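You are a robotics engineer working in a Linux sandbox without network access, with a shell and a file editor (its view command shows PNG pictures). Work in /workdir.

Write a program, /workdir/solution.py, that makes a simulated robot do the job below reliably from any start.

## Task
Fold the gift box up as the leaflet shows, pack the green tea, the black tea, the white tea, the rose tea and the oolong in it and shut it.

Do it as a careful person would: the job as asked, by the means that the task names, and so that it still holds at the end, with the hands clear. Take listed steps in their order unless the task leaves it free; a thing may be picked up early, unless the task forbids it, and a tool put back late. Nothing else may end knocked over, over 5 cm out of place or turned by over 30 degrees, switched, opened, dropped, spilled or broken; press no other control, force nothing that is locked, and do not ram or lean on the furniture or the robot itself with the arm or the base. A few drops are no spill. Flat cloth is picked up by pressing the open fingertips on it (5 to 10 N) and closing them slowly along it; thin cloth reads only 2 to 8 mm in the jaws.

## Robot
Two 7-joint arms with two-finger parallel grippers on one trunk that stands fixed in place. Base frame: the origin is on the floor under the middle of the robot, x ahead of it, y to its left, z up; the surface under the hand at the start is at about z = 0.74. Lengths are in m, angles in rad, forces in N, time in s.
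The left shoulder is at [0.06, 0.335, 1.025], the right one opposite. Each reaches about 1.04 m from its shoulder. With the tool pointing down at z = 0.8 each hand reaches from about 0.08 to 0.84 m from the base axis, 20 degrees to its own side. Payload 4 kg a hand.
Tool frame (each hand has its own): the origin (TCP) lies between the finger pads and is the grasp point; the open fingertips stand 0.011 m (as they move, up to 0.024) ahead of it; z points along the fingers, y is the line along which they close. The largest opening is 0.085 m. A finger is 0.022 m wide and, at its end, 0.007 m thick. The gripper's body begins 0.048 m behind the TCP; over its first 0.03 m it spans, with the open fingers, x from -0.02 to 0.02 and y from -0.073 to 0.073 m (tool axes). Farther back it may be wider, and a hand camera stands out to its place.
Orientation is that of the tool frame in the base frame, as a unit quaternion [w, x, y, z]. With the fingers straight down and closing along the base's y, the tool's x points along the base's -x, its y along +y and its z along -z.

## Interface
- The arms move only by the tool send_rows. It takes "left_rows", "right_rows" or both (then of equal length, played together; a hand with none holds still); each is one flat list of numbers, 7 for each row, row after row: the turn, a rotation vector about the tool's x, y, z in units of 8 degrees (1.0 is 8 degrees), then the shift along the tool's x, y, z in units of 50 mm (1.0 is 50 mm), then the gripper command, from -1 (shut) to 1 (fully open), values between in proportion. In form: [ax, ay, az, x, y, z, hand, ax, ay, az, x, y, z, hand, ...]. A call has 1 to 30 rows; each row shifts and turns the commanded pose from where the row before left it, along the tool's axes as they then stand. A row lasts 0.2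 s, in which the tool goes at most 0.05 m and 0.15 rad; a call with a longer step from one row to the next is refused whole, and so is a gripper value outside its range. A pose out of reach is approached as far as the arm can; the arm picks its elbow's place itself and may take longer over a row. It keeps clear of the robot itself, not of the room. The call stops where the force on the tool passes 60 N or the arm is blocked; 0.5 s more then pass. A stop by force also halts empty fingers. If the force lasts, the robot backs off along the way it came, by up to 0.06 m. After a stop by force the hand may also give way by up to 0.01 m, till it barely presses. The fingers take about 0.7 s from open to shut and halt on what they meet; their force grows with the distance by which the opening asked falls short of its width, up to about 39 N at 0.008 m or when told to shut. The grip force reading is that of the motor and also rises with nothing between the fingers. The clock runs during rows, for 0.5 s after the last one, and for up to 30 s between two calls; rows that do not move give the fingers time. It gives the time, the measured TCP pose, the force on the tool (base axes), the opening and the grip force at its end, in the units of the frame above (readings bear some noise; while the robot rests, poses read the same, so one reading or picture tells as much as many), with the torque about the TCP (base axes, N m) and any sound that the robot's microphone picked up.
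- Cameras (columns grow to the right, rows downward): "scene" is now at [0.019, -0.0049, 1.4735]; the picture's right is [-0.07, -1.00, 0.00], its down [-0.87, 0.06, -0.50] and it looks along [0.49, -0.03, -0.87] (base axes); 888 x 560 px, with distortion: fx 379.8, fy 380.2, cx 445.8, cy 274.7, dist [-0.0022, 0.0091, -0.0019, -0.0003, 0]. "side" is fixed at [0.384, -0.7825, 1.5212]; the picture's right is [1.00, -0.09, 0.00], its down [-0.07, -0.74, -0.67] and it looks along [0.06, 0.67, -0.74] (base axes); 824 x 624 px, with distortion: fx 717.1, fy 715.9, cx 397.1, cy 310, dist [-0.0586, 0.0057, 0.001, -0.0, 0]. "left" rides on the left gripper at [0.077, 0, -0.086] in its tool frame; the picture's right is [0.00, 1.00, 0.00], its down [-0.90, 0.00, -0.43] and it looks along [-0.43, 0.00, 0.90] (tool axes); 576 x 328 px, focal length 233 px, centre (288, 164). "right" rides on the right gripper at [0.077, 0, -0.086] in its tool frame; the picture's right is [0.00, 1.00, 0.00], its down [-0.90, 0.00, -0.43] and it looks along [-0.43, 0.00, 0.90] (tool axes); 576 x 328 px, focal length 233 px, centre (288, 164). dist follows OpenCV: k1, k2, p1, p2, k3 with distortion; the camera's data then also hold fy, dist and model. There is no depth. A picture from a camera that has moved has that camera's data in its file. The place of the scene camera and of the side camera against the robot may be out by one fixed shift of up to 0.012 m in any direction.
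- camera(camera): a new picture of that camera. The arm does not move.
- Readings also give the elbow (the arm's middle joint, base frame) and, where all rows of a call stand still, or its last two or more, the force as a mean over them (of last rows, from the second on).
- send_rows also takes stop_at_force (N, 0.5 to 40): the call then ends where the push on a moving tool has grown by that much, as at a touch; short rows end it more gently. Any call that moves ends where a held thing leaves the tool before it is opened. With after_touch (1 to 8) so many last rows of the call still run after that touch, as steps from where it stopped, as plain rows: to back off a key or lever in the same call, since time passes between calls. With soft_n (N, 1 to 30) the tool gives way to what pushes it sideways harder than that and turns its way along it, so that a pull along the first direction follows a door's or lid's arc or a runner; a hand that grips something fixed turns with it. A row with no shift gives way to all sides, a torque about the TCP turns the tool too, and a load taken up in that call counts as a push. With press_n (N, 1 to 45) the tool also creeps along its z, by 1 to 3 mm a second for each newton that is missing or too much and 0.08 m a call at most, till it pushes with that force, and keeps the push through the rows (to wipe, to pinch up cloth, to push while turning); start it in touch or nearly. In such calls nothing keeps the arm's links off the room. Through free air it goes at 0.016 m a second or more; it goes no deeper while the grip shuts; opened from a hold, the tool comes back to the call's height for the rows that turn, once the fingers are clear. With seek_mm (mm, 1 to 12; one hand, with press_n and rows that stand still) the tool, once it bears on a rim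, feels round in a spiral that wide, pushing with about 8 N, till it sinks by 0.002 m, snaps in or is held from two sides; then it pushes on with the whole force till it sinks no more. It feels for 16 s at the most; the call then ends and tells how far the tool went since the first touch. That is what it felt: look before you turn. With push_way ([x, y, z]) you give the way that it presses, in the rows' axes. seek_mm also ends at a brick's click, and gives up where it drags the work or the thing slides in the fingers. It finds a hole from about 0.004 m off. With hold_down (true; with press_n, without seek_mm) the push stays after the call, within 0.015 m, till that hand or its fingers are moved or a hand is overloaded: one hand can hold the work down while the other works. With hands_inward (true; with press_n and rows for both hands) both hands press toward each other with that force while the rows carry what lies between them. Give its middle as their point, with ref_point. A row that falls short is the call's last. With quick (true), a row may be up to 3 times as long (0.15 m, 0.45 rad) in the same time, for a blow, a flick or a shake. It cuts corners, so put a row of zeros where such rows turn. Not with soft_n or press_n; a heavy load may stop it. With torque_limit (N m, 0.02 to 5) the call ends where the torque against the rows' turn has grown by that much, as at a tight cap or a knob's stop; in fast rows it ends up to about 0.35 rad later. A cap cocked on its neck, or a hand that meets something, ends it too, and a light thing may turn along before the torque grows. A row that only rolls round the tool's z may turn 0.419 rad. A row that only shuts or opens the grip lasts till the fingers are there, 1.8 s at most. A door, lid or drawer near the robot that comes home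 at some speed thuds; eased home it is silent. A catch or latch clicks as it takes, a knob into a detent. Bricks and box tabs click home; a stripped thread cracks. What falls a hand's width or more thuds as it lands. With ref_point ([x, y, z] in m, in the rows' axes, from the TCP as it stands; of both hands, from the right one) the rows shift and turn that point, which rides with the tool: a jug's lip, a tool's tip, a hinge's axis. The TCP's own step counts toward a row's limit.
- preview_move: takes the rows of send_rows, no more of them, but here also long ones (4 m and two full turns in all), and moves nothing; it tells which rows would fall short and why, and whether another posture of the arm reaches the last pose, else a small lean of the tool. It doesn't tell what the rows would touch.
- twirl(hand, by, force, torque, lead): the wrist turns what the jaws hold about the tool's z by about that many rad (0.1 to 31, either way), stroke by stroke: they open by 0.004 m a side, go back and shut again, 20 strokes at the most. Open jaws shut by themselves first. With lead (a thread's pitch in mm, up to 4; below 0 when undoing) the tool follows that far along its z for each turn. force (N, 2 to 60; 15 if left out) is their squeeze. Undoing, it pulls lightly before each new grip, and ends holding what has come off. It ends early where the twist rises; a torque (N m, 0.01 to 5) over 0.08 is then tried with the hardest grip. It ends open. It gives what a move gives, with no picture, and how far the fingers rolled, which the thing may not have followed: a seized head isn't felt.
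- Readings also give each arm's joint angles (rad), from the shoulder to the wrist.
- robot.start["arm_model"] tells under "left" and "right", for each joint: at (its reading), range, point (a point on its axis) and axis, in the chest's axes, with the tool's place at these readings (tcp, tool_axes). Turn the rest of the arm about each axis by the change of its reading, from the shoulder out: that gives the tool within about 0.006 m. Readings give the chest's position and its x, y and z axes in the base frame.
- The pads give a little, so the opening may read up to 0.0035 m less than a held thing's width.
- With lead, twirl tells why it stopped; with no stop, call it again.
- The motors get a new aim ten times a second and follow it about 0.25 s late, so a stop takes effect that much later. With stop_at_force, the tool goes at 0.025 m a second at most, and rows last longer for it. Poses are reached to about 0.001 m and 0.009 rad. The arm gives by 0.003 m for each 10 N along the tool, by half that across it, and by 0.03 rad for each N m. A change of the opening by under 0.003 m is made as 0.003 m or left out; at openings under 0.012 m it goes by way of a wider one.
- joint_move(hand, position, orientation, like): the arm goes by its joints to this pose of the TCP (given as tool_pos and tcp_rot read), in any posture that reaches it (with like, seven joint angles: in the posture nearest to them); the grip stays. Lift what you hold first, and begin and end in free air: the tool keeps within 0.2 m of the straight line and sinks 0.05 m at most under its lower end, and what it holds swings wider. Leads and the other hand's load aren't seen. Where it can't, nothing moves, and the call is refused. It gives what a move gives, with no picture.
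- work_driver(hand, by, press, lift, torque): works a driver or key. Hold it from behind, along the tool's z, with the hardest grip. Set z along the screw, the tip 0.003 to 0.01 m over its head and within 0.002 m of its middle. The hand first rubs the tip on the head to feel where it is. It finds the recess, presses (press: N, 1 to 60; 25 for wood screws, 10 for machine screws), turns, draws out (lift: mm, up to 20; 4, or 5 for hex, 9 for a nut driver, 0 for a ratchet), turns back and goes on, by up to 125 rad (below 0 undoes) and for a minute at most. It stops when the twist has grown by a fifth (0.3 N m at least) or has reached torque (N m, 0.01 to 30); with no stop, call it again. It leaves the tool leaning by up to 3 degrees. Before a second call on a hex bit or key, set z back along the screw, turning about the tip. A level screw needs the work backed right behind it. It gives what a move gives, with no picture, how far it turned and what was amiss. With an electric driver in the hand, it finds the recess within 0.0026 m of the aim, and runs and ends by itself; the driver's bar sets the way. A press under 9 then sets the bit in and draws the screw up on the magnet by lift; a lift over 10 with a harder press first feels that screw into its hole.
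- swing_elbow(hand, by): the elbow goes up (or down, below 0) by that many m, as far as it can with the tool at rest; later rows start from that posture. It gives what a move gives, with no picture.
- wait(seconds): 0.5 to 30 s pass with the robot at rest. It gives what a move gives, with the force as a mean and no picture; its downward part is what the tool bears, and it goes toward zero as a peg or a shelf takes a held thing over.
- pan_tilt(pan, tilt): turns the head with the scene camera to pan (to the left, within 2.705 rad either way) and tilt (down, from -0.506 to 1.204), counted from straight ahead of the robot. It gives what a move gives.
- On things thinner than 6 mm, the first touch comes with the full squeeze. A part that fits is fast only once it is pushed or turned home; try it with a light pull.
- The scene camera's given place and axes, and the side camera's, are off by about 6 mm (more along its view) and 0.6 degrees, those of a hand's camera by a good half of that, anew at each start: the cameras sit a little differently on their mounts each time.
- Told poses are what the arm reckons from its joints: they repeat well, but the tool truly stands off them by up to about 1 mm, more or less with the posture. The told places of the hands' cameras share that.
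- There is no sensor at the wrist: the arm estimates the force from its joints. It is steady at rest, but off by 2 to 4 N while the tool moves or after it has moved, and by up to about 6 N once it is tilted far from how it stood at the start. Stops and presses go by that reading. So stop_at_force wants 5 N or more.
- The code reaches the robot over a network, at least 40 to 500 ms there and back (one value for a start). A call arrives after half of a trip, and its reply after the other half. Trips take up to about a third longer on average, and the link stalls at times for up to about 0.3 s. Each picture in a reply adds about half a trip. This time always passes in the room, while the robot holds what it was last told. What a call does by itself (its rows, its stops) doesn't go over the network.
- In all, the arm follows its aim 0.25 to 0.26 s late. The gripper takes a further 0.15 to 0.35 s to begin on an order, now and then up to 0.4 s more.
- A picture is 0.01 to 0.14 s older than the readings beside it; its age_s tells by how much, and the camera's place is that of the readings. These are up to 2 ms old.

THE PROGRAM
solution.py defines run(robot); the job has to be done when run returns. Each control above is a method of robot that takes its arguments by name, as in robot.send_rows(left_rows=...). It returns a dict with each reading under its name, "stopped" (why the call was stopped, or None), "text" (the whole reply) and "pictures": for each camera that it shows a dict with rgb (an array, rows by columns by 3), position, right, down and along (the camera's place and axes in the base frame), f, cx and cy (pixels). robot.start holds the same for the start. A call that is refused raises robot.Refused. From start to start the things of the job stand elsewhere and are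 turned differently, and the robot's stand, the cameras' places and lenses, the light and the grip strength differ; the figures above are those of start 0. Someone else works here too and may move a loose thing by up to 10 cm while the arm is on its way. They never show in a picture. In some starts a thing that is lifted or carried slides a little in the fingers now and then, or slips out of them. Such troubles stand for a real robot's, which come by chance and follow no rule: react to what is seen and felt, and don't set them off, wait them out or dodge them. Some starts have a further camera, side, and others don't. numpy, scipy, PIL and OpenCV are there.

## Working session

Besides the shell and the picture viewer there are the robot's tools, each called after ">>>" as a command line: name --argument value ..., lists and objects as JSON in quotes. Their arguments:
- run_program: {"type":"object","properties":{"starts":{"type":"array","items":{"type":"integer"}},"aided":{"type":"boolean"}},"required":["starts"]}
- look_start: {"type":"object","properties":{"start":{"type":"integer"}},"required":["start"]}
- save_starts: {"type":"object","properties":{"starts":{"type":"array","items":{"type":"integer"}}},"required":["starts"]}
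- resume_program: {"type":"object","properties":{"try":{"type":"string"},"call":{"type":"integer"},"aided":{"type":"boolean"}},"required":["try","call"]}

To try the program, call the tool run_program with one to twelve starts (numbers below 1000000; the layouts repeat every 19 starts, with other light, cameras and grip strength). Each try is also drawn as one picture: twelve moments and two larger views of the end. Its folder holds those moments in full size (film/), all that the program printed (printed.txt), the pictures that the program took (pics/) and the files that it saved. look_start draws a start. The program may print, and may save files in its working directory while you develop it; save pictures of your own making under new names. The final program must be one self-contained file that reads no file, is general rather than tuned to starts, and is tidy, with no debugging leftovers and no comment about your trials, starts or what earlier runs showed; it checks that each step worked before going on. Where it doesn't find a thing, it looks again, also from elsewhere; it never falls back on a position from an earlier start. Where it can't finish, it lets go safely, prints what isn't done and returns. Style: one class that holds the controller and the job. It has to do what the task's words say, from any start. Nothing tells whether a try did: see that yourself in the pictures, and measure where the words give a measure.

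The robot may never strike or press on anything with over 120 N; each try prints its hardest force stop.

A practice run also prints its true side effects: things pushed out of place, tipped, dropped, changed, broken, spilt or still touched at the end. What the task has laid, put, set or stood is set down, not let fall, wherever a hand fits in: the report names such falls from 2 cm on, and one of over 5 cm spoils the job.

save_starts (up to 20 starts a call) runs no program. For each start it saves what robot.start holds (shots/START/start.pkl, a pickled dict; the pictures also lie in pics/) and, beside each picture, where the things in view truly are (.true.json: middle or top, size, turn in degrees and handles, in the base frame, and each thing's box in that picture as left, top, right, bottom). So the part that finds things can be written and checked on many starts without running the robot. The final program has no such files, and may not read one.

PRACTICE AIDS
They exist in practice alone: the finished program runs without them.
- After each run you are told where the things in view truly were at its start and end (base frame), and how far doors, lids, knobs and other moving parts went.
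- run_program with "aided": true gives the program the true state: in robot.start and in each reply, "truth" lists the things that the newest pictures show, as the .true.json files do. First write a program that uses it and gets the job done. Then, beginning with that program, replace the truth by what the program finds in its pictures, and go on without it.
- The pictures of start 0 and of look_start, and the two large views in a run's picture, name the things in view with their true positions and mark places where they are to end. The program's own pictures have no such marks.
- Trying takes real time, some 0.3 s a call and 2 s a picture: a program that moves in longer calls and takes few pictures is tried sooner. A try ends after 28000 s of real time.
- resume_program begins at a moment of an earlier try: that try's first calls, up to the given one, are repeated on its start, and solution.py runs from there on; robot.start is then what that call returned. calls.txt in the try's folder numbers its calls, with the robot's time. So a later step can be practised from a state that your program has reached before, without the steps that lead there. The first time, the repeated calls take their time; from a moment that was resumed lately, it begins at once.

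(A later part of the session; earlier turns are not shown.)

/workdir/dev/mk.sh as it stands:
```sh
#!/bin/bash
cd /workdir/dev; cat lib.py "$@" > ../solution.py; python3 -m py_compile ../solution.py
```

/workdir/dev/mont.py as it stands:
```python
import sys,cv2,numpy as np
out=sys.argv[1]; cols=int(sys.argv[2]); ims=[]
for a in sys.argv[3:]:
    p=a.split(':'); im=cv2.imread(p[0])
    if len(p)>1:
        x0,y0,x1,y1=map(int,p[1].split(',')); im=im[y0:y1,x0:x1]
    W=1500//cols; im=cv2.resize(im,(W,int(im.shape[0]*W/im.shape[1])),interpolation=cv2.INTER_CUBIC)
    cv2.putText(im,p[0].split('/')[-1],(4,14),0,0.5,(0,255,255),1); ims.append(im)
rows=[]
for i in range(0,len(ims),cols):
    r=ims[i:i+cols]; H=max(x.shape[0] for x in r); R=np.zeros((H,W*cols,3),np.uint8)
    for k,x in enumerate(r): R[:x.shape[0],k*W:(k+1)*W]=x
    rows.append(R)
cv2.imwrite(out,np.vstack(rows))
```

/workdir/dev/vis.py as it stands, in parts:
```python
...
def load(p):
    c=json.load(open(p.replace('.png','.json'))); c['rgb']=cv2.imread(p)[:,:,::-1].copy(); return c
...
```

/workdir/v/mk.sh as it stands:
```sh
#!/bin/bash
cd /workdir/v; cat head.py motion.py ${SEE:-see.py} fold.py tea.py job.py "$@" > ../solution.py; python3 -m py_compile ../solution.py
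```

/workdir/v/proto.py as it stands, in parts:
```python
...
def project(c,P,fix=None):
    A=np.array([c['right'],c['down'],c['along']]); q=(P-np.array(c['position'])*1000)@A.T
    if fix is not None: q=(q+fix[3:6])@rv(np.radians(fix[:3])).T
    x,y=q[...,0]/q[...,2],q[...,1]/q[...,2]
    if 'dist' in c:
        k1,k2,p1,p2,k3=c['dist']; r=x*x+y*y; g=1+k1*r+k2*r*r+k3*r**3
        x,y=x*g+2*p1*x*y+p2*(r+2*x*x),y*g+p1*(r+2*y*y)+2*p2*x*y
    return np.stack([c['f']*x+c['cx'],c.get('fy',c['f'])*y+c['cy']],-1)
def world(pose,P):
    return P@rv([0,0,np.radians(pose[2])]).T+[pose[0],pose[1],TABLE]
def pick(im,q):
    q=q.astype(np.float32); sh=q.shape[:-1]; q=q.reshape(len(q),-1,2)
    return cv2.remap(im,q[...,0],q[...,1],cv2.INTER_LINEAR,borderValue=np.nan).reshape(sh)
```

```bash
cd /workdir; ls runs/066_start8; sed -n 1,112p runs/066_start8/log.txt | cut -c1-230
```

```text
calls.txt
data.pkl
film
film.png
log.txt
pics
printed.txt
solution.py
2 4s park:223   
LOOK 5 4s [355.  21.  -6.]  [[-1.093, 0.89, -1.562, 1.878, 0.466, 1.054, 2.588], [-1.203, 0.728, -1.288, 1.799, 0.188, 1.107, 3.056]]
edge 198.0
7 8s move_tea:616 |r [57,-205,130] F[0,0,0] w64.4 g0   
8 9s move_tea:617 |r [57,-204,75] F[1,-1,0] w63.9 g0   
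10 12s move_tea:621 |r [57,-205,7] F[0,0,-1] w43.9 g16   
11 14s move_tea:627 |r [63,-285,31] F[0,0,0] w43.9 g17   
12 16s move_tea:628 |r [63,-285,7] F[-1,0,0] w43.9 g16   
13 18s move_tea:631 |r [63,-286,79] F[-1,-1,0] w51.3 g0   
14 20s park:222 |r [62,-287,109] F[1,0,0] w51.3 g0   
15 23s park:223 |l [50,241,220] F[0,-2,-1] w85.1 g0 |r [112,-345,220] F[-1,1,-1] w85.1 g0   
16 25s park:223 |l [50,241,220] F[0,-2,-1] w85.1 g0 |r [112,-346,220] F[-1,1,-1] w85.1 g0   
LOOK 19 25s [355.  21.  -6.]  [[-1.091, 0.89, -1.562, 1.876, 0.466, 1.054, 2.588], [-1.236, 0.848, -1.449, 1.799, 0.351, 1.145, 2.887]]
20 31s slide_blank:715 |l [141,127,60] F[1,1,-1] w0.0 g35 |r [141,-128,60] F[1,0,0] w0.0 g24   
22 33s slide_blank:716 |l [142,115,2] F[1,3,5] w0.0 g35 |r [142,-115,2] F[-1,-4,4] w0.0 g24   
23 36s slide_blank:717 |l [191,58,3] F[-1,3,7] w0.0 g36 |r [215,-168,1] F[-2,1,3] w0.0 g24 box(45,-49,2,2)  
24 37s slide_blank:718 |l [190,69,61] F[2,0,-1] w0.0 g36 |r [216,-180,60] F[0,0,0] w0.0 g24 box(46,-44,2,3)  
25 38s park:222 |l [189,70,106] F[0,-1,-1] w0.0 g36 |r [216,-179,107] F[-1,0,-1] w0.0 g24 box(46,-44,2,3)  
26 44s park:223 |l [51,241,221] F[1,0,-1] w85.1 g0 |r [112,-346,220] F[0,0,-1] w85.1 g0 box(46,-44,2,3)  
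LOOK 29 44s [396. -28.  -3.]  [[-1.089, 0.81, -1.477, 1.874, 0.361, 1.018, 2.698], [-1.237, 0.881, -1.487, 1.798, 0.391, 1.161, 2.841]]
30 50s slide_blank:715 |l [141,128,60] F[0,0,-1] w0.0 g36 |r [141,-126,60] F[0,0,-2] w0.0 g35   
32 52s slide_blank:716 |l [142,115,2] F[0,2,3] w0.0 g35 |r [142,-113,2] F[-1,-4,4] w0.0 g36   
33 55s slide_blank:717 |l [151,96,3] F[-1,1,4] w0.0 g36 |r [162,-130,1] F[-1,2,4] w0.0 g35 box(12,-17,2,2)  
34 56s slide_blank:718 |l [150,107,62] F[1,0,1] w0.0 g35 |r [163,-143,61] F[0,0,-2] w0.0 g35 box(12,-15,2,2)  
35 57s park:222 |l [149,107,107] F[0,0,-1] w0.0 g35 |r [164,-143,107] F[1,-1,-1] w0.0 g35 box(12,-15,2,2)  
36 63s park:223 |l [20,284,222] F[1,-1,-2] w85.1 g0 |r [51,-304,221] F[-1,0,-2] w85.1 g0 box(12,-15,2,2)  
LOOK 39 63s [407. -44.  -1.]  [[-1.084, 0.771, -1.438, 1.871, 0.309, 1.009, 2.745], [-1.232, 0.874, -1.482, 1.796, 0.387, 1.161, 2.843]]
40 66s fold_over:324 |l [0,6,70] F[0,-1,-1] w0.0 g35 |r [0,-99,64] F[0,0,-1] w85.1 g0   
42 68s hold_down:238 |l [1,6,8] F[1,-1,-1] w0.0 g36   
43 69s hold_down:242 |l [1,6,3] F[-5,7,31] w0.0 g35   
44 70s hold_down:242 |l [1,6,3] F[-2,9,40] w0.0 g35   
45 71s hold_down:242 |l [1,6,3] F[1,5,38] w0.0 g35   
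46 73s catch_edge:314 |r [0,-91,2] F[-1,-19,6] w85.6 g0   
47 75s fold_over:329 |r [0,-66,56] F[-1,-6,3] w85.6 g0 rs=70  
48 76s fold_over:331 |r [0,-148,43] F[-2,1,-1] w0.0 g36 rs=32  
49 78s fold_over:334 |r [0,-132,3] F[-2,-1,-2] w0.0 g35   
50 84s fold_over:335 |r [1,-73,20] F[-3,-7,1] w0.0 g35 rs=137 rbe=-6 rfe=-6  
51 86s fold_over:337 |r [1,-121,66] F[0,-1,-1] w0.0 g35 rs=78 rbe=-1 rfe=-1  
52 88s park:222 |l [-6,8,109] F[0,0,0] w0.0 g35 |r [0,-121,106] F[0,-1,-1] w0.0 g36 box(-2,2,2,0)  
53 90s park:223 |l [18,299,221] F[2,-1,-1] w85.1 g0 |r [29,-289,221] F[-1,1,-1] w85.1 g0 box(-2,2,2,0)  
LOOK 56 90s [405. -42.  -1.] rs=78 [[-1.087, 0.775, -1.438, 1.878, 0.309, 1.002, 2.752], [-1.23, 0.925, -1.538, 1.794, 0.449, 1.189, 2.775]]
57 92s fold_over:324 |r [-1,-5,69] F[-2,1,-1] w0.0 g35 |l [0,100,64] F[0,0,-1] w85.1 g0   
59 94s hold_down:238 |r [0,-5,8] F[-1,0,-2] w0.0 g35   
60 95s hold_down:242 |r [0,-6,3] F[-7,-7,35] w0.0 g35   
61 96s hold_down:242 |r [0,-6,3] F[-3,-7,40] w0.0 g34   
62 98s catch_edge:314 |l [0,91,2] F[0,17,3] w85.6 g0   
63 100s fold_over:329 |l [0,67,56] F[-1,5,2] w85.6 g0 ls=69  
64 102s fold_over:331 |l [0,149,43] F[1,-1,-1] w0.0 g31 ls=32  
65 104s fold_over:334 |l [-1,133,4] F[0,0,-1] w0.0 g33   
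66 110s fold_over:335 |l [0,73,21] F[2,5,2] w0.0 g32 ls=136 lbe=-4 lfe=-4  
67 112s fold_over:337 |l [0,123,66] F[0,0,0] w0.0 g32 ls=78 lbe=-1 lfe=-1  
68 114s park:222 |l [0,122,106] F[1,0,-1] w0.0 g32 |r [-4,-5,108] F[0,0,-2] w0.0 g35 box(-2,-0,2,0)  
69 116s park:223 |l [20,297,221] F[1,0,0] w85.1 g0 |r [31,-291,221] F[-1,0,-2] w84.9 g0 box(-2,-0,2,0)  
LOOK 72 116s [403. -42.  -1.] ls=78 rs=78 [[-1.082, 0.785, -1.454, 1.874, 0.335, 1.011, 2.716], [-1.23, 0.942, -1.557, 1.792, 0.468, 1.197, 2.758]]
73 118s fold_ears:358 |r [0,-5,70] F[-1,0,-1] w0.0 g35 |l [-115,165,60] F[1,1,0] w40.5 g0   
75 120s hold_down:238 |r [0,-5,8] F[-2,-1,-2] w0.0 g36   
76 122s hold_down:242 |r [0,-5,3] F[-5,-5,19] w0.0 g36   
77 122s hold_down:242 |r [0,-5,3] F[-3,-1,20] w0.0 g35   
78 123s hold_down:242 |r [0,-5,3] F[-2,-1,25] w0.0 g35   
79 124s fold_ears:363 |l [-115,165,61] F[1,1,0] w40.5 g0   
80 127s fold_ears:364 |l [-57,87,12] F[-1,1,0] w40.5 g1 lfe=143  
82 132s fold_ears:366 |l [-56,85,14] F[1,0,-1] w14.0 g1 |r [1,-5,3] F[-3,-3,29] w0.0 g35 lfe=162 ls=89  
82 132s fold_ears:366 |l [-56,85,14] F[1,0,-1] w14.0 g1   
83 135s fold_ears:368 |l [-100,86,60] F[0,0,1] w40.0 g0 lfe=94 ls=76  
84 137s fold_ears:363 |l [115,165,60] F[0,0,-1] w40.0 g0   
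85 140s fold_ears:364 |l [56,86,12] F[0,0,0] w40.0 g0 lbe=142 ls=78  
86 145s fold_ears:366 |l [57,85,13] F[2,2,-1] w14.0 g1 lbe=162 ls=91  
87 148s fold_ears:368 |l [101,86,60] F[0,0,-1] w39.6 g0 lbe=92 ls=76  
88 151s fold_ears:371 |l [0,120,62] F[1,0,0] w0.0 g35 ls=78  
89 152s park:222 |l [1,120,106] F[0,-1,-1] w0.0 g35 |r [-3,-8,106] F[-1,0,-2] w0.0 g35 box(-1,-2,2,0)  
90 154s park:223 |l [22,296,219] F[0,-2,-1] w84.9 g0 |r [31,-292,219] F[-2,0,-2] w85.1 g0 box(-1,-2,2,0)  
LOOK 93 154s [402. -44.  -1.] ls=78 lfe=94 lbe=92 rs=78 [[-1.084, 0.817, -1.482, 1.878, 0.372, 1.016, 2.686], [-1.236, 0.967, -1.581, 1.801, 0.496, 1.204, 2.73]]
94 157s fold_ears:358 |l [0,5,68] F[0,0,-1] w0.0 g29 |r [-115,-165,59] F[-1,-1,0] w40.7 g0   
96 159s hold_down:238 |l [0,5,7] F[0,-2,0] w0.0 g29   
97 160s hold_down:242 |l [1,5,3] F[-4,3,20] w0.0 g29   
98 161s hold_down:242 |l [1,5,3] F[0,-1,22] w0.0 g29   
99 162s fold_ears:363 |r [-115,-164,59] F[-1,-1,0] w40.7 g0   
100 165s fold_ears:364 |r [-57,-85,11] F[-1,0,0] w40.7 g0 rfe=140  
102 170s fold_ears:366 |l [1,6,3] F[1,3,24] w0.0 g29 |r [-56,-85,14] F[-1,-2,-1] w14.5 g2 rfe=161 rs=90  
102 170s fold_ears:366 |r [-56,-85,14] F[-1,-2,-1] w14.5 g2   
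103 173s fold_ears:368 |r [-101,-85,60] F[0,-1,-1] w40.5 g0 rfe=92 rs=76  
104 175s fold_ears:363 |r [115,-165,59] F[-1,-1,0] w40.5 g0   
105 178s fold_ears:364 |r [57,-85,12] F[1,0,0] w40.5 g0 rbe=141  
106 183s fold_ears:366 |r [56,-85,13] F[1,-3,-2] w14.0 g1 rbe=162 rs=91  
107 186s fold_ears:368 |r [100,-86,60] F[0,-1,0] w39.6 g0 rbe=92 rs=76  
108 189s fold_ears:371 |r [0,-120,61] F[-1,0,-3] w0.0 g36 rs=78  
109 190s park:222 |l [-2,8,108] F[0,0,-1] w0.0 g30 |r [0,-119,106] F[-1,0,0] w0.0 g35 box(-2,2,2,0)  
110 192s park:223 |l [22,297,219] F[1,-1,-1] w84.9 g0 |r [33,-289,219] F[-1,1,-3] w85.1 g0 box(-2,2,2,0)  
LOOK 113 192s [400. -42.  -1.] ls=78 lfe=94 lbe=92 rs=78 rfe=92 rbe=92 [[-1.086, 0.84, -1.506, 1.88, 0.401, 1.025, 2.656], [-1.232, 0.97, -1.585, 1.799, 0.499, 1.206, 2.724]]
114 197s crease_front:389 |l [16,-2,69] F[-1,0,-1] w0.0 g27 |r [-135,1,63] F[0,0,0] w85.1 g0   
116 199s hold_down:238 |l [15,0,7] F[-2,0,-1] w0.0 g26   
117 200s hold_down:242 |l [16,-1,4] F[-7,7,28] w0.0 g26   
118 201s hold_down:242 |l [16,-1,4] F[2,-1,31] w0.0 g26   
119 202s hold_down:242 |l [16,-1,4] F[1,1,36] w0.0 g26   
120 204s catch_edge:314 |r [-129,2,3] F[-18,2,6] w85.6 g2   
121 206s crease_front:392 |r [-113,1,30] F[-12,0,7] w85.6 g1 C=33 B=18  
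122 209s crease_front:394 |r [-191,0,34] F[-1,0,-1] w0.0 g34 C=13 B=5  
123 211s crease_front:396 |l [-102,-1,68] F[-1,0,-1] w0.0 g26 box(-2,2,2,0)  
124 213s hold_down:238 |l [-101,-1,6] F[-1,0,-1] w0.0 g26 box(-2,2,2,0)  
125 214s hold_down:242 |l [-101,-2,4] F[-3,7,27] w0.0 g26 box(-2,2,2,0)  
126 215s hold_down:242 |l [-101,-2,4] F[0,0,28] w0.0 g26 box(-2,2,2,0)  
127 217s crease_front:405 |r [-173,2,3] F[-21,0,5] w0.0 g33 box(4,2,2,0) C=14  
128 221s crease_front:407 |r [-113,2,27] F[-5,1,0] w0.0 g33 box(4,3,2,0) C=109 B=14  
129 222s crease_front:408 |r [-185,1,69] F[-1,-1,0] w0.0 g34 box(4,3,2,0) B=5 C=56  
130 224s crease_front:410 |l [-59,-1,69] F[-1,0,-1] w0.0 g26 box(2,4,2,0)  
131 225s park:222 |l [-60,-2,109] F[-2,0,-1] w0.0 g26 |r [-184,1,106] F[-2,1,-2] w0.0 g34 box(2,4,2,0)  
132 233s park:223 |l [26,295,220] F[2,-1,-1] w85.1 g0 |r [35,-291,219] F[-1,-1,-3] w85.1 g0 box(2,4,2,0)  
LOOK 135 233s [402. -38.  -1.] ls=78 lfe=94 lbe=92 rs=78 rfe=92 rbe=92 [[-1.087, 0.82, -1.487, 1.883, 0.375, 1.007, 2.688], [-1.204, 0.724, -1.29, 1.803, 0.188, 1.101, 3.061]]
136 238s crease_front:389 |l [16,-1,70] F[-1,0,-1] w0.0 g35 |r [-135,0,63] F[0,-1,0] w85.1 g0   
138 240s hold_down:238 |l [15,-1,7] F[-1,1,-1] w0.0 g35   
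139 241s hold_down:242 |l [16,-1,4] F[-6,6,26] w0.0 g36   
140 242s hold_down:242 |l [15,-1,4] F[2,0,33] w0.0 g36   
```

```bash
cd /workdir; cut -c1-200 runs/037_start12/printed.txt | sed -n 1,26p; echo; cut -c1-200 runs/044_start12/printed.txt | sed -E 's/ (lbe|rbe|lfe|rfe)=[0-9]+//g' | sed -n 1,46p; sed -n 113,200p runs/066_start8/log.txt | grep -E "392|394|405|407|408" | cut -c1-200
```

```text
LOOK 1 [ 0.471 -0.014  0.74 ] box[0,0,1]-84
LOOK 3 [ 0.471 -0.014  0.74 ] box[0,0,1]-84
press [ -3.3   6.  -11.8] n=2 |l [0.5,4.9,2.4] F[-2.1,4.6,29.7] w0 box[0,0,1]-84
push 13.3 n=2 |r [0.2,-103.4,2.4] F[-0.8,-16.5,6.7] w62 box[0,0,1]-84
lift |r [0.3,-88.0,47.7] F[0.3,-11.7,4.9] w61 box[0,0,1]-84 rs=54
under |r [-0.2,-108.5,19.3] F[2.5,-5.2,-0.9] w30 box[0,0,1]-84 rs=34
half |r [0.3,-131.8,39.9] F[2.3,-0.6,-2.1] w0 box[0,0,1]-84 rs=58
over |r [0.1,-65.9,19.9] F[-3.8,-13.7,16.0] w0 box[0,0,1]-84 rs=146 rbe=-25 rfe=-25
held |r [0.1,-63.2,15.6] F[-0.5,-7.4,6.3] w0 box[1,0,1]-84 rs=156 rbe=-64 rfe=-64
side rest |r [-0.4,-121.8,65.2] F[-0.2,-0.4,-0.2] w0 box[1,0,1]-84 rs=89 rbe=-31 rfe=-31
LOOK 17 [ 0.47  -0.013  0.74 ] box[0,0,2]-84 rs=89 rbe=-31 rfe=-31
press [ -3.2  -4.9 -10.4] n=2 |r [-0.1,-5.3,3.4] F[-0.1,-5.5,25.1] w0 box[0,0,1]-84 rs=89 rbe=-31 rfe=-31
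push 14.0 n=2 |l [1.1,102.2,1.3] F[1.6,18.0,8.9] w62 box[0,0,1]-84 rs=89 rbe=-31 rfe=-31
lift |l [0.5,85.5,46.8] F[1.0,7.7,5.3] w61 box[0,-2,1]-84 ls=53 rs=88 rbe=-31 rfe=-31
under |l [0.4,107.9,19.4] F[0.5,2.2,0.1] w30 box[0,-2,1]-84 ls=32 rs=88 rbe=-31 rfe=-31
half |l [-0.3,131.0,39.9] F[0.8,-2.9,1.8] w0 box[1,-2,1]-84 ls=57 rs=88 rbe=-31 rfe=-31
over |l [-0.3,63.6,19.5] F[-3.5,9.7,20.2] w0 box[1,-2,1]-84 ls=146 rs=88 lfe=-23 lbe=-23 rbe=-31 rfe=-31
held |l [-0.5,61.4,16.0] F[-1.6,4.4,12.6] w0 box[1,-2,1]-84 ls=153 rs=88 lfe=-54 lbe=-54 rbe=-31 rfe=-31
side rest |l [-0.1,121.7,64.4] F[2.4,-1.5,0.3] w0 box[1,-2,1]-84 ls=87 rs=88 lfe=-25 lbe=-25 rbe=-31 rfe=-31
swept |l [-55.8,85.7,12.3] F[-0.5,-1.0,1.5] w40 box[1,-2,1]-84 lfe=144 ls=85 rs=88 rbe=-31 rfe=-31
pinched |l [-56.2,84.3,13.5] F[1.1,-0.8,0.0] w13 box[1,-2,1]-84 lfe=162 ls=90 rs=88 rbe=-31 rfe=-31
ear rest |l [-100.0,86.0,60.4] F[1.6,-0.2,0.9] w40 box[1,-2,1]-84 lfe=92 rs=88 ls=84 rbe=-31 rfe=-31
swept |l [57.5,85.6,11.4] F[2.5,-0.7,1.4] w40 box[1,-1,1]-84 lbe=144 ls=84 rs=88 lfe=92 rbe=-31 rfe=-31
pinched |l [57.6,84.7,13.2] F[1.4,0.2,-0.3] w14 box[1,-1,1]-84 lbe=162 ls=90 rs=88 lfe=92 rbe=-31 rfe=-31
ear rest |l [101.4,86.0,60.3] F[1.0,-0.4,-0.9] w40 box[1,-1,1]-84 lbe=92 rs=88 ls=84 lfe=92 rbe=-31
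nudge |l [1.2,99.0,28.8] F[-0.0,7.4,2.7] w0 box[1,-1,1]-84 ls=92 rs=88 lbe=92 lfe=92 rbe=-31 rfe=-31

LOOK 1 [ 0.469 -0.013  0.74 ] box[0,0,2]-84 ls=88 rs=89
press [  7.6   3.  -20.3] n=3 |l [14.7,0.1,2.9] F[4.9,3.2,36.5] w0 box[0,0,1]-84 ls=88 rs=89
push |r [-129.5,0.0,1.8] F[-14.2,0.5,3.7] w86 box[0,0,1]-84 ls=88
lifted |r [-113.1,0.4,31.1] F[-11.4,-1.3,7.1] w86 box[0,-1,1]-84 iw=29 wt=24 ls=88
LOOK 11 [ 0.469 -0.014  0.74 ] box[0,0,1]-84 iw=13 wt=9 ls=88 rs=89 fw=1
press [-103.6    3.5  -12. ] n=2 |l [-102.6,0.5,2.8] F[-0.6,1.4,29.3] w0 box[-2,1,2]-84 wt=9 iw=13 rs=89 ls=88
LOOK 16 [ 0.467 -0.013  0.74 ] box[0,0,2]-84 wt=9 iw=13 rs=89 ls=88
under |r [-162.4,-0.6,4.2] F[-0.8,-0.2,0.6] w0 box[0,0,2]-84 iw=21 wt=16 rs=89 ls=88
B 25 |r [-155.4,-0.6,16.9] F[0.8,-0.9,-2.4] w0 box[0,0,2]-84 iw=29 wt=25 rs=89 ls=88
B 45 |r [-145.5,-0.6,26.4] F[-1.5,-1.0,-2.6] w0 box[0,0,2]-84 fw=1 iw=31 wt=40 rs=89 ls=88
B 65 |r [-133.8,-0.1,30.5] F[-3.1,0.7,-0.8] w0 box[0,0,2]-84 iw=31 wt=59 rs=89 ls=88
B 85 |r [-122.4,-0.2,31.2] F[-3.0,-0.2,-0.2] w0 box[0,0,2]-84 iw=29 wt=77 rs=89 ls=88
B 100 |r [-113.7,-0.1,29.4] F[-2.3,-1.0,3.4] w0 box[0,0,2]-84 iw=28 wt=93 rs=89 ls=88
LOOK 24 [ 0.467 -0.013  0.74 ] box[0,0,2]-84 iw=14 wt=45 rs=89 ls=88
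press [  8.8   2.2 -15.5] n=3 |l [14.5,0.4,2.7] F[2.6,2.5,28.7] w0 box[-1,1,1]-84 iw=14 wt=45 rs=89 ls=88
LOOK 30 [ 0.466 -0.012  0.74 ] box[0,0,1]-84 iw=14 wt=45 rs=89 ls=88
near |r [-97.2,-20.5,25.3] F[-1.4,0.2,5.7] w86 box[0,0,1]-84 iw=13 wt=45 rs=89
push |r [-90.5,-19.7,25.6] F[-7.8,-0.3,10.0] w86 box[0,0,1]-84 fw=1 wt=47 iw=13 rs=89
up 12 |r [-88.0,-20.4,30.5] F[-3.1,-1.0,0.4] w86 box[0,0,1]-84 fw=9 iw=13 wt=48 rs=89
up 25 |r [-86.3,-20.3,39.7] F[-5.3,0.9,-1.1] w86 box[0,0,1]-84 iw=13 fw=20 wt=48 rs=89
up 40 |r [-81.1,-19.9,49.1] F[-4.8,0.3,0.5] w86 box[1,0,1]-84 iw=13 wt=45 fw=34 rs=89
up 55 |r [-75.3,-20.3,57.4] F[-5.9,-1.9,3.7] w86 box[1,0,1]-84 iw=13 wt=45 fw=48 rs=89
up 70 |r [-65.6,-20.4,62.3] F[-0.9,-0.6,1.0] w85 box[1,0,1]-84 iw=13 wt=45 fw=63 rs=89
up 87 |r [-56.7,-20.1,65.9] F[-2.0,1.1,1.8] w85 box[1,0,1]-84 iw=13 wt=45 fw=78 rs=89 ls=88
O (-82, 36, 45, 40) g1 |r [-68.8,-19.9,50.7] F[0.4,0.8,2.5] w40 box[2,0,1]-84 wt=51 iw=14 fw=84 rs=89
O (-82, 36, 35, 37) g0 |r [-68.2,-20.4,47.1] F[1.3,0.6,2.1] w37 box[2,0,1]-84 wt=61 iw=16 fw=84 rs=89
O (-82, 36, 25, 36) g0 |r [-66.6,-20.2,44.7] F[-1.1,-0.7,2.3] w37 box[2,0,1]-84 wt=68 iw=18 fw=85 rs=89
O (-82, 35, 14, 35) g0 |r [-65.6,-19.8,40.4] F[0.7,-1.9,4.4] w34 box[2,0,1]-84 wt=77 iw=20 fw=88 rs=89
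landed |l [-52.9,25.5,39.9] F[0.7,0.3,4.9] w0 |r [-66.0,-20.9,39.1] F[0.3,-2.4,2.0] w34 box[2,0,1]-84 wt=86 iw=25 fw=87 ls=88 rs=89
O (-82.5, 35, 5, 55) g0 |r [-56.0,-19.9,37.4] F[-0.5,-0.4,1.2] w55 box[2,0,1]-84 iw=25 wt=87 fw=86 ls=88 rs=89
C 30 6 |l [-53.2,25.4,30.2] F[0.5,1.8,5.4] w0 |r [-55.6,-20.3,37.4] F[0.4,-0.8,0.8] w55 box[2,0,1]-84 wt=97 iw=28 fw=89 ls=90 rs=90
C 45 7 |l [-55.5,24.8,25.2] F[3.3,1.7,7.4] w0 |r [-55.7,-20.3,37.4] F[0.3,-0.8,0.8] w55 box[1,0,1]-84 wt=98 iw=39 fw=89 ls=90 rs=90
C 58 8 |l [-60.2,24.7,19.9] F[3.8,2.2,6.6] w0 |r [-56.4,-20.4,37.3] F[-1.2,-1.5,0.4] w55 box[-1,1,1]-83 wt=98 iw=51 fw=89 ls=90 rs=90
O (-90, 35, 0, 55) g0 |r [-63.4,-19.6,35.2] F[1.3,-0.4,0.5] w55 box[-6,2,1]-82 wt=97 iw=46 fw=89 ls=90 rs=90
O (-90, 4.5, 0, 55) g0 |r [-63.6,-20.0,4.4] F[1.1,-0.6,0.7] w55 box[-6,2,1]-82 iw=46 fw=88 wt=97 ls=90 rs=90
low |l [-61.4,24.8,18.9] F[2.1,2.0,4.1] w0 |r [-63.6,-20.0,4.4] F[1.1,-0.6,0.7] w55 box[-6,2,1]-82 iw=46 fw=88 wt=97 ls=90 rs=90
LOOK 50 [ 0.46  -0.011  0.74 ] box[0,0,1]-82 iw=46 fw=88 wt=97 ls=90 rs=90
O (-84, 4.5, 0, 36) g0 |r [-66.4,-20.4,5.3] F[1.1,-0.1,1.9] w36 box[0,0,1]-82 iw=46 fw=88 wt=97 ls=90 rs=90
O (-83, 4.5, 0, 28) g4 |r [-69.4,-20.2,5.0] F[1.3,-1.1,1.8] w30 box[-1,1,3]-82 iw=54 fw=88 wt=97 ls=90 rs=90 bw=1
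O (-83, 5, 0, 24) g3 |r [-71.0,-19.8,5.7] F[0.9,-1.2,0.9] w25 box[-1,0,3]-82 iw=62 fw=88 wt=96 ls=90 rs=90 bw=1
grip |l [-56.0,25.8,16.6] F[-0.1,1.0,0.2] w0 |r [-71.0,-19.8,5.7] F[0.9,-1.2,0.9] w25 box[-1,0,3]-82 iw=62 fw=88 wt=96 ls=90 rs=90 bw=1
K off |l [-14.4,25.3,65.7] F[0.1,0.1,-0.3] w0 |r [-71.3,-20.8,5.2] F[1.2,-1.0,1.3] w23 box[0,0,3]-82 iw=75 fw=88 wt=86 ls=89 rs=89 bw=1
O (-83, 6, 0, 20) g6 |r [-72.9,-20.0,6.5] F[0.7,-0.9,-0.4] w22 box[-1,0,4]-82 iw=76 fw=88 wt=86 ls=89 rs=89 bw=0
O (-83, 7, 0, 16) g14 |r [-75.5,-19.9,7.5] F[0.3,-2.3,-0.2] w20 box[-2,0,4]-82 iw=84 fw=88 wt=81 ls=89 rs=89 bw=1
O (-83, 7, 0, 12) g18 |r [-77.8,-20.4,8.1] F[-0.1,-2.0,2.0] w16 box[-3,0,4]-82 iw=96 fw=89 wt=75 ls=89 rs=89 bw=2
O (-83, 7, 0, 9) g13 |r [-79.2,-20.3,7.6] F[0.6,-1.6,0.5] w12 box[-3,0,4]-82 iw=105 fw=90 wt=70 ls=89 rs=89 bw=2
143 247s crease_front:392 |r [-103,1,26] F[0,0,-1] w85.1 g0 A=2 C=64  
144 249s crease_front:394 |r [-192,1,34] F[-1,-1,-1] w0.0 g23 C=56  
149 259s crease_front:405 |r [-162,1,3] F[-1,-1,0] w0.0 g23 box(-2,1,2,0)  
150 262s crease_front:407 |r [-113,1,28] F[-4,1,-1] w0.0 g23 box(-2,1,2,0) C=118 B=14  
151 264s crease_front:408 |r [-185,1,69] F[0,-1,-1] w0.0 g23 box(-2,1,2,0) B=5 C=62  
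165 288s crease_front:392 |r [-102,1,25] F[-1,2,0] w84.9 g1 C=67  
166 290s crease_front:394 |r [-191,1,33] F[1,0,-1] w0.0 g35 C=62  
171 298s crease_front:405 |r [-162,1,3] F[-1,1,0] w0.0 g35 box(-1,2,2,0)  
172 301s crease_front:407 |r [-113,2,28] F[-1,1,1] w0.0 g35 box(-1,2,2,0) C=118 B=13  
173 303s crease_front:408 |r [-185,1,70] F[-1,0,0] w0.0 g36 box(-1,2,2,0) B=6 C=65  
```

```bash
cd /workdir/runs/066_start8/pics; ls | grep png | tr '\n' ' '; python3 /workdir/dev/mont.py /tmp/m.png 3 111_scene.png:250,130,650,420 112_left.png 113_right.png 133_scene.png:250,130,650,420 134_left.png 135_right.png 054_scene.png 115_right.png 074_right.png
```

```text
000_left.png 000_right.png 000_scene.png 000_side.png 003_scene.png 004_left.png 005_right.png 006_scene.png 009_right.png 020_scene.png 021_left.png 022_right.png 025_right.png 033_scene.png 034_left.png 035_right.png 038_right.png 046_scene.png 047_left.png 048_right.png 050_right.png 067_scene.png 068_left.png 069_right.png 071_right.png 086_scene.png 087_left.png 088_right.png 090_right.png 111_scene.png 112_left.png 113_right.png 115_right.png 134_scene.png 135_left.png 136_right.png 138_right.png 159_scene.png 160_left.png 161_right.png 163_right.png 183_scene.png 184_left.png 185_right.png 187_right.png 207_scene.png 208_left.png 209_right.png [ WARN:0@0.055] global loadsave.cpp:275 findDecoder imread_('133_scene.png'): can't open/read file: check file path/integrity
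Traceback (most recent call last):
  File "/workdir/dev/mont.py", line 6, in <module>
    x0,y0,x1,y1=map(int,p[1].split(',')); im=im[y0:y1,x0:x1]
                                             ~~^^^^^^^^^^^^^
TypeError: 'NoneType' object is not subscriptable
```

View /tmp/m.png

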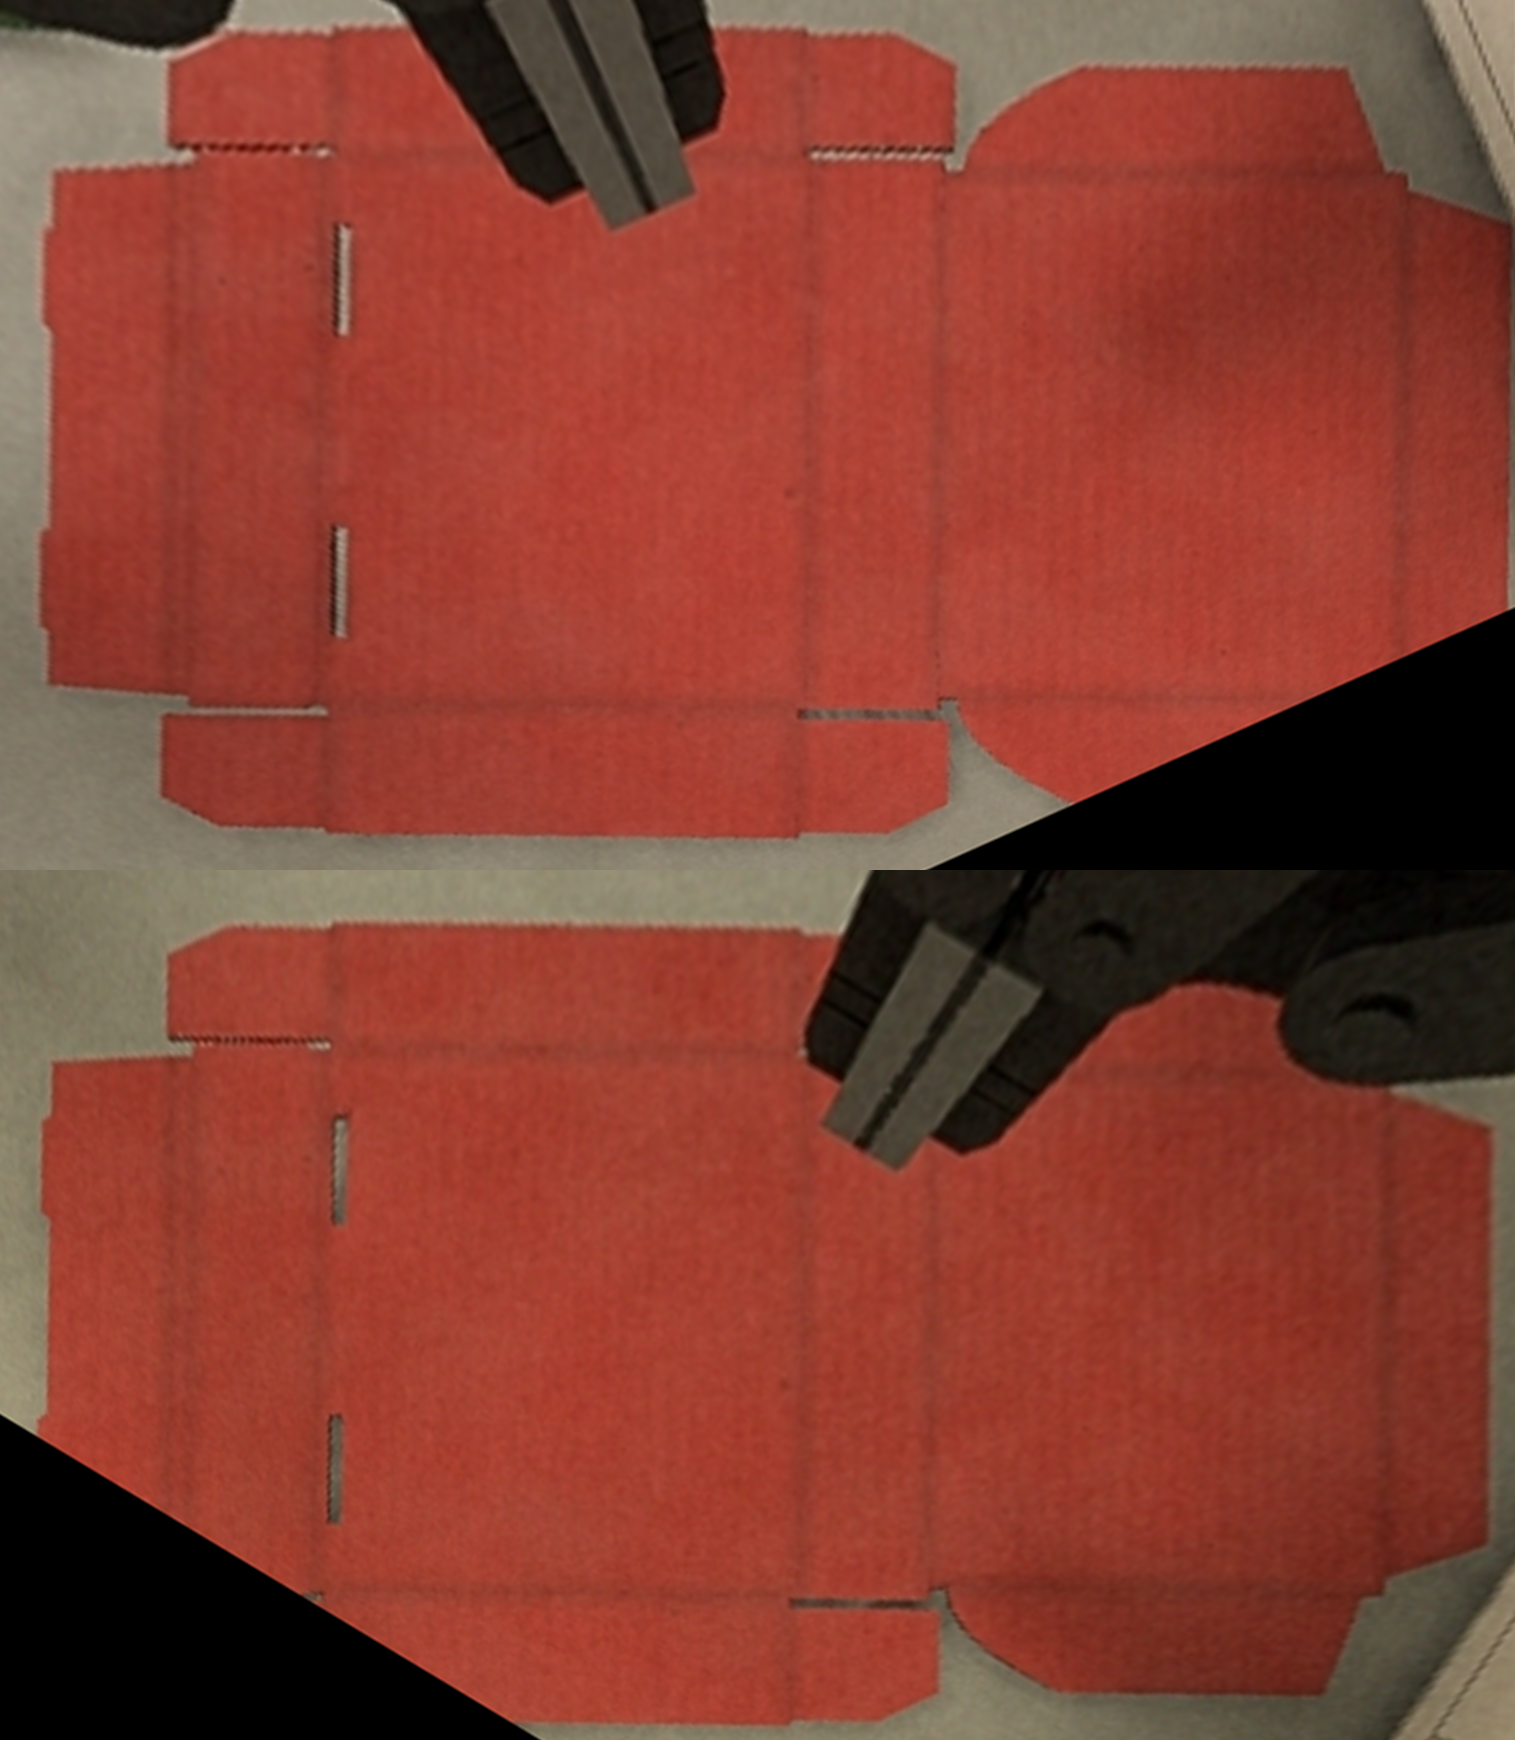

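```bash
cd /workdir/runs/066_start8/pics; python3 /workdir/dev/mont.py /tmp/m2.png 3 134_scene.png:270,140,650,356 135_left.png 136_right.png 159_scene.png:270,140,650,356 160_left.png 161_right.png 067_scene.png 138_right.png 090_right.png; sed -n '130,137p' ../calls.txt; wc -l ../calls.txt
```

```text
130 223.7 s send_rows
131 224.7 s send_rows
132 232.6 s send_rows
133 232.7 s camera
134 232.9 s camera
135 233.1 s camera
136 238.2 s send_rows
137 238.4 s camera
179 ../calls.txt
```

View /tmp/m2.png

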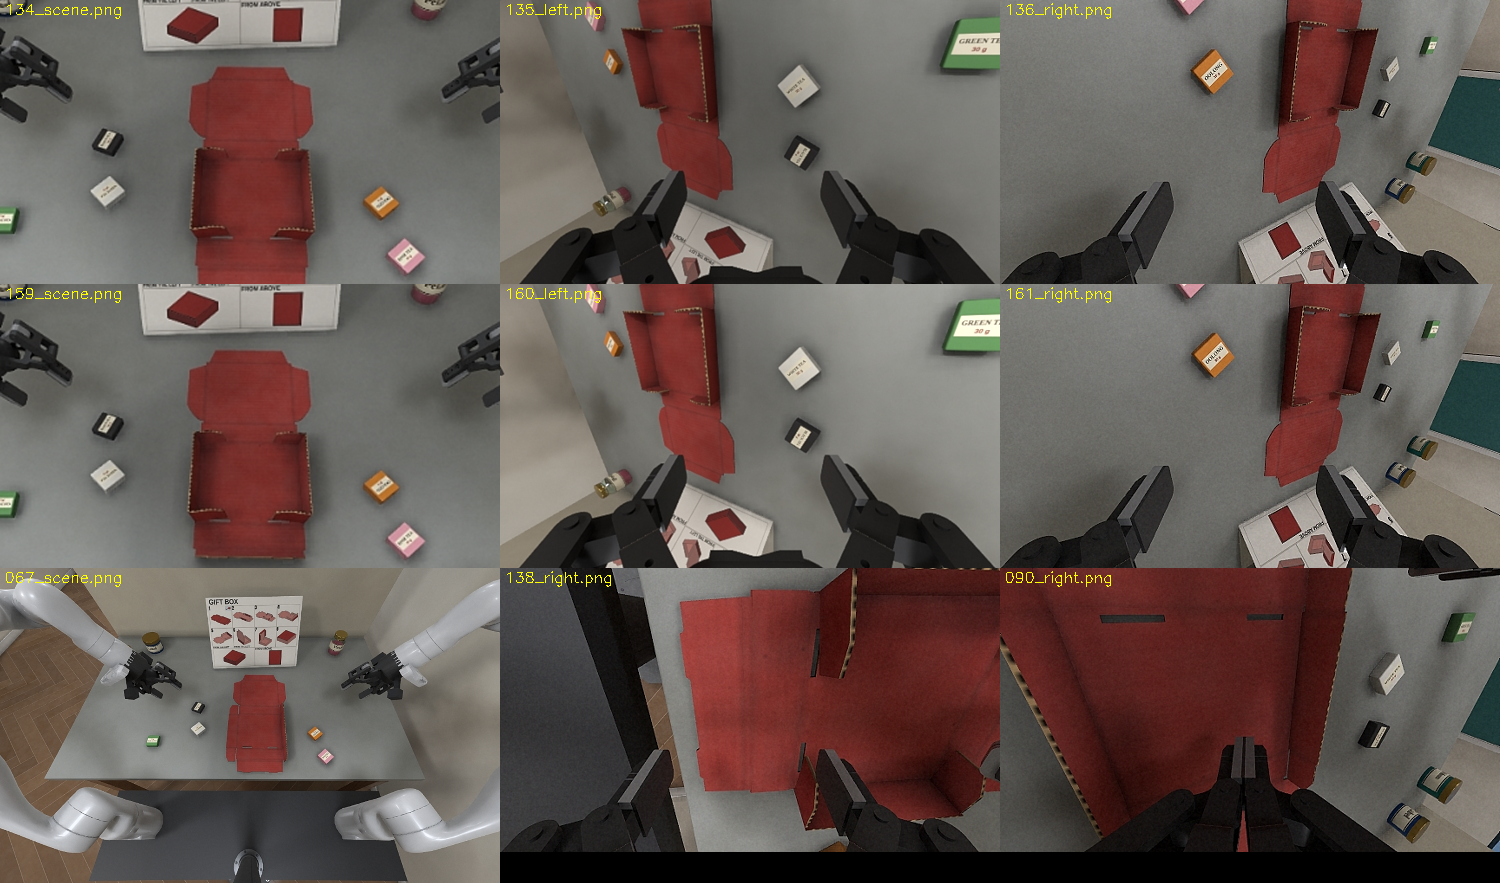

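```bash
cd /workdir/v
cat > t3.py <<'E'
from proto import *
import json,sys
sys.path.insert(0,'../dev'); from vis import load
tiles=[]
for i in range(19):
    c=load(f'../shots/{i}/pics/000_scene.png'); t=json.load(open(f'../shots/{i}/pics/000_scene.true.json')); t=t['things'] if isinstance(t,dict) else t
    d={x['name']:x for x in t}; col=[]
    for n in ("green tea","black tea","white tea","rose tea","oolong"):
        if n not in d: col.append(np.zeros((78,78,3),np.uint8)); continue
        g=np.linspace(-50,50,78); U,V=np.meshgrid(g,g); p=d[n]['centre']
        m=project(c,np.stack([p[0]*1000-V,p[1]*1000-U,U*0+757],-1)).astype(np.float32)
        col.append(cv2.remap(c['rgb'],m[...,0],m[...,1],cv2.INTER_LINEAR))
    tiles.append(np.vstack(col))
cv2.imwrite('/tmp/m.png',np.hstack(tiles)[:,:,::-1])
import collections
acc=collections.defaultdict(list)
for s in (17,8,13,2,12):
    d=pickle.load(open(f'../runs/065_start{s}/data.pkl','rb'))
    for v in d:
        for t in v['truth']:
            if t['name']==v['tag'] or (v is d[0] and t['size' if 'size' in t else 'name']==[.044,.044,.017]):
                im=v['pic']['rgb'].astype(np.float32); p=np.array(t['centre'])*1000
                g=np.linspace(-15,15,16); U,V=np.meshgrid(g,g); P=world([p[0],p[1],t['yaw']],np.stack([U,V,U*0+17],-1).reshape(-1,3))
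                a=np.linspace(0,6.28,40); Q=np.c_[p[0]+60*np.cos(a),p[1]+60*np.sin(a),0*a+740]
                f=lambda X:np.stack([pick(im[...,k].copy(),project(v['pic'],X)[:,None])[:,0] for k in range(3)],1)
                tb=np.nanmedian(f(Q),0); c=f(P)/tb; L=np.log(c+.02)
                _,lab,cen=cv2.kmeans(L.astype(np.float32),2,None,(3,20,.01),3,0)
                cen=cen[np.argsort(cen[:,1])]
                acc[t['name']].append((v['cam'][0],tb.round(),np.c_[cen[:,1],cen[:,0]-cen[:,1],cen[:,2]-cen[:,1]].ravel()))
for n,v in acc.items():
    print(n); [print('  ',*x) for x in v[::1] if x[0]=='s']; print('   hand',np.min([x[2] for x in v if x[0]!='s'],0),np.max([x[2] for x in v if x[0]!='s'],0))
E
python3 t3.py
```

```text
green tea
   s [209. 197. 173.] [ 0.01 -0.21 -0.27  0.25 -0.06  0.02]
   s [140. 143. 139.] [-0.14 -0.31 -0.39  0.35 -0.01 -0.14]
   s [162. 149. 120.] [-0.54 -0.25 -0.39  0.26 -0.15 -0.2 ]
   s [151. 148. 131.] [ 0.05 -0.26 -0.31  0.44  0.01 -0.07]
   s [124. 127. 118.] [ 0.09 -0.28 -0.37  0.45  0.03 -0.09]
   hand [-0.15 -0.33 -0.42  0.32 -0.02 -0.09] [ 0.02 -0.25 -0.35  0.48  0.04  0.02]
black tea
   s [193. 181. 156.] [-0.8   0.05 -0.03  0.16 -0.03  0.02]
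   s [117. 119. 115.] [-0.85  0.05 -0.    0.3   0.05 -0.06]
   s [148. 136. 110.] [-1.    0.06 -0.06  0.2   0.04 -0.02]
   s [163. 160. 144.] [-0.73  0.04 -0.02  0.23  0.01 -0.  ]
   s [148. 152. 143.] [-0.69  0.03 -0.02  0.32  0.04 -0.04]
   hand [-0.92  0.03 -0.04  0.28  0.01 -0.08] [-0.75  0.05  0.01  0.44  0.05 -0.05]
white tea
   s [214. 202. 178.] [ 0.02 -0.01  0.03  0.24 -0.05  0.1 ]
   s [126. 122. 120.] [-0.23 -0.02 -0.03  0.51 -0.   -0.05]
   s [162. 150. 122.] [-0.14  0.04 -0.04  0.4   0.02 -0.01]
   s [140. 134. 119.] [ 0.1   0.02 -0.06  0.48  0.01 -0.03]
   s [123. 127. 118.] [ 0.35  0.06 -0.09  0.5   0.04 -0.04]
   hand [-0.13 -0.04 -0.15  0.36 -0.07 -0.05] [ 0.45  0.09 -0.02  0.7   0.04  0.03]
rose tea
   s [202. 190. 165.] [-0.09  0.06  0.03  0.23 -0.    0.1 ]
   s [128. 131. 128.] [-0.19  0.11  0.02  0.3   0.19  0.  ]
   s [136. 124.  98.] [-0.32  0.32  0.07  0.29  0.2   0.04]
   s [134. 120. 106.] [-0.2   0.07  0.01  0.39  0.12  0.03]
   s [104. 107.  98.] [ 0.22  0.25  0.03  0.46  0.11 -0.04]
   hand [-0.28  0.1  -0.14  0.27  0.06 -0.07] [0.11 0.34 0.02 0.49 0.19 0.02]
oolong
   s [186. 174. 148.] [-0.06  0.29 -0.64  0.32 -0.02 -0.08]
   s [108. 109. 104.] [-0.04  0.33 -0.54  0.44  0.12 -0.16]
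   s [147. 133. 105.] [-0.33  0.41 -0.72  0.37  0.11 -0.15]
   s [126. 121. 106.] [-0.1   0.32 -0.57  0.44  0.08 -0.13]
   s [112. 115. 106.] [ 0.03  0.43 -0.71  0.43  0.12 -0.14]
   hand [-0.15  0.43 -0.89  0.25  0.03 -0.12] [-0.    0.49 -0.79  0.68  0.07 -0.05]
```

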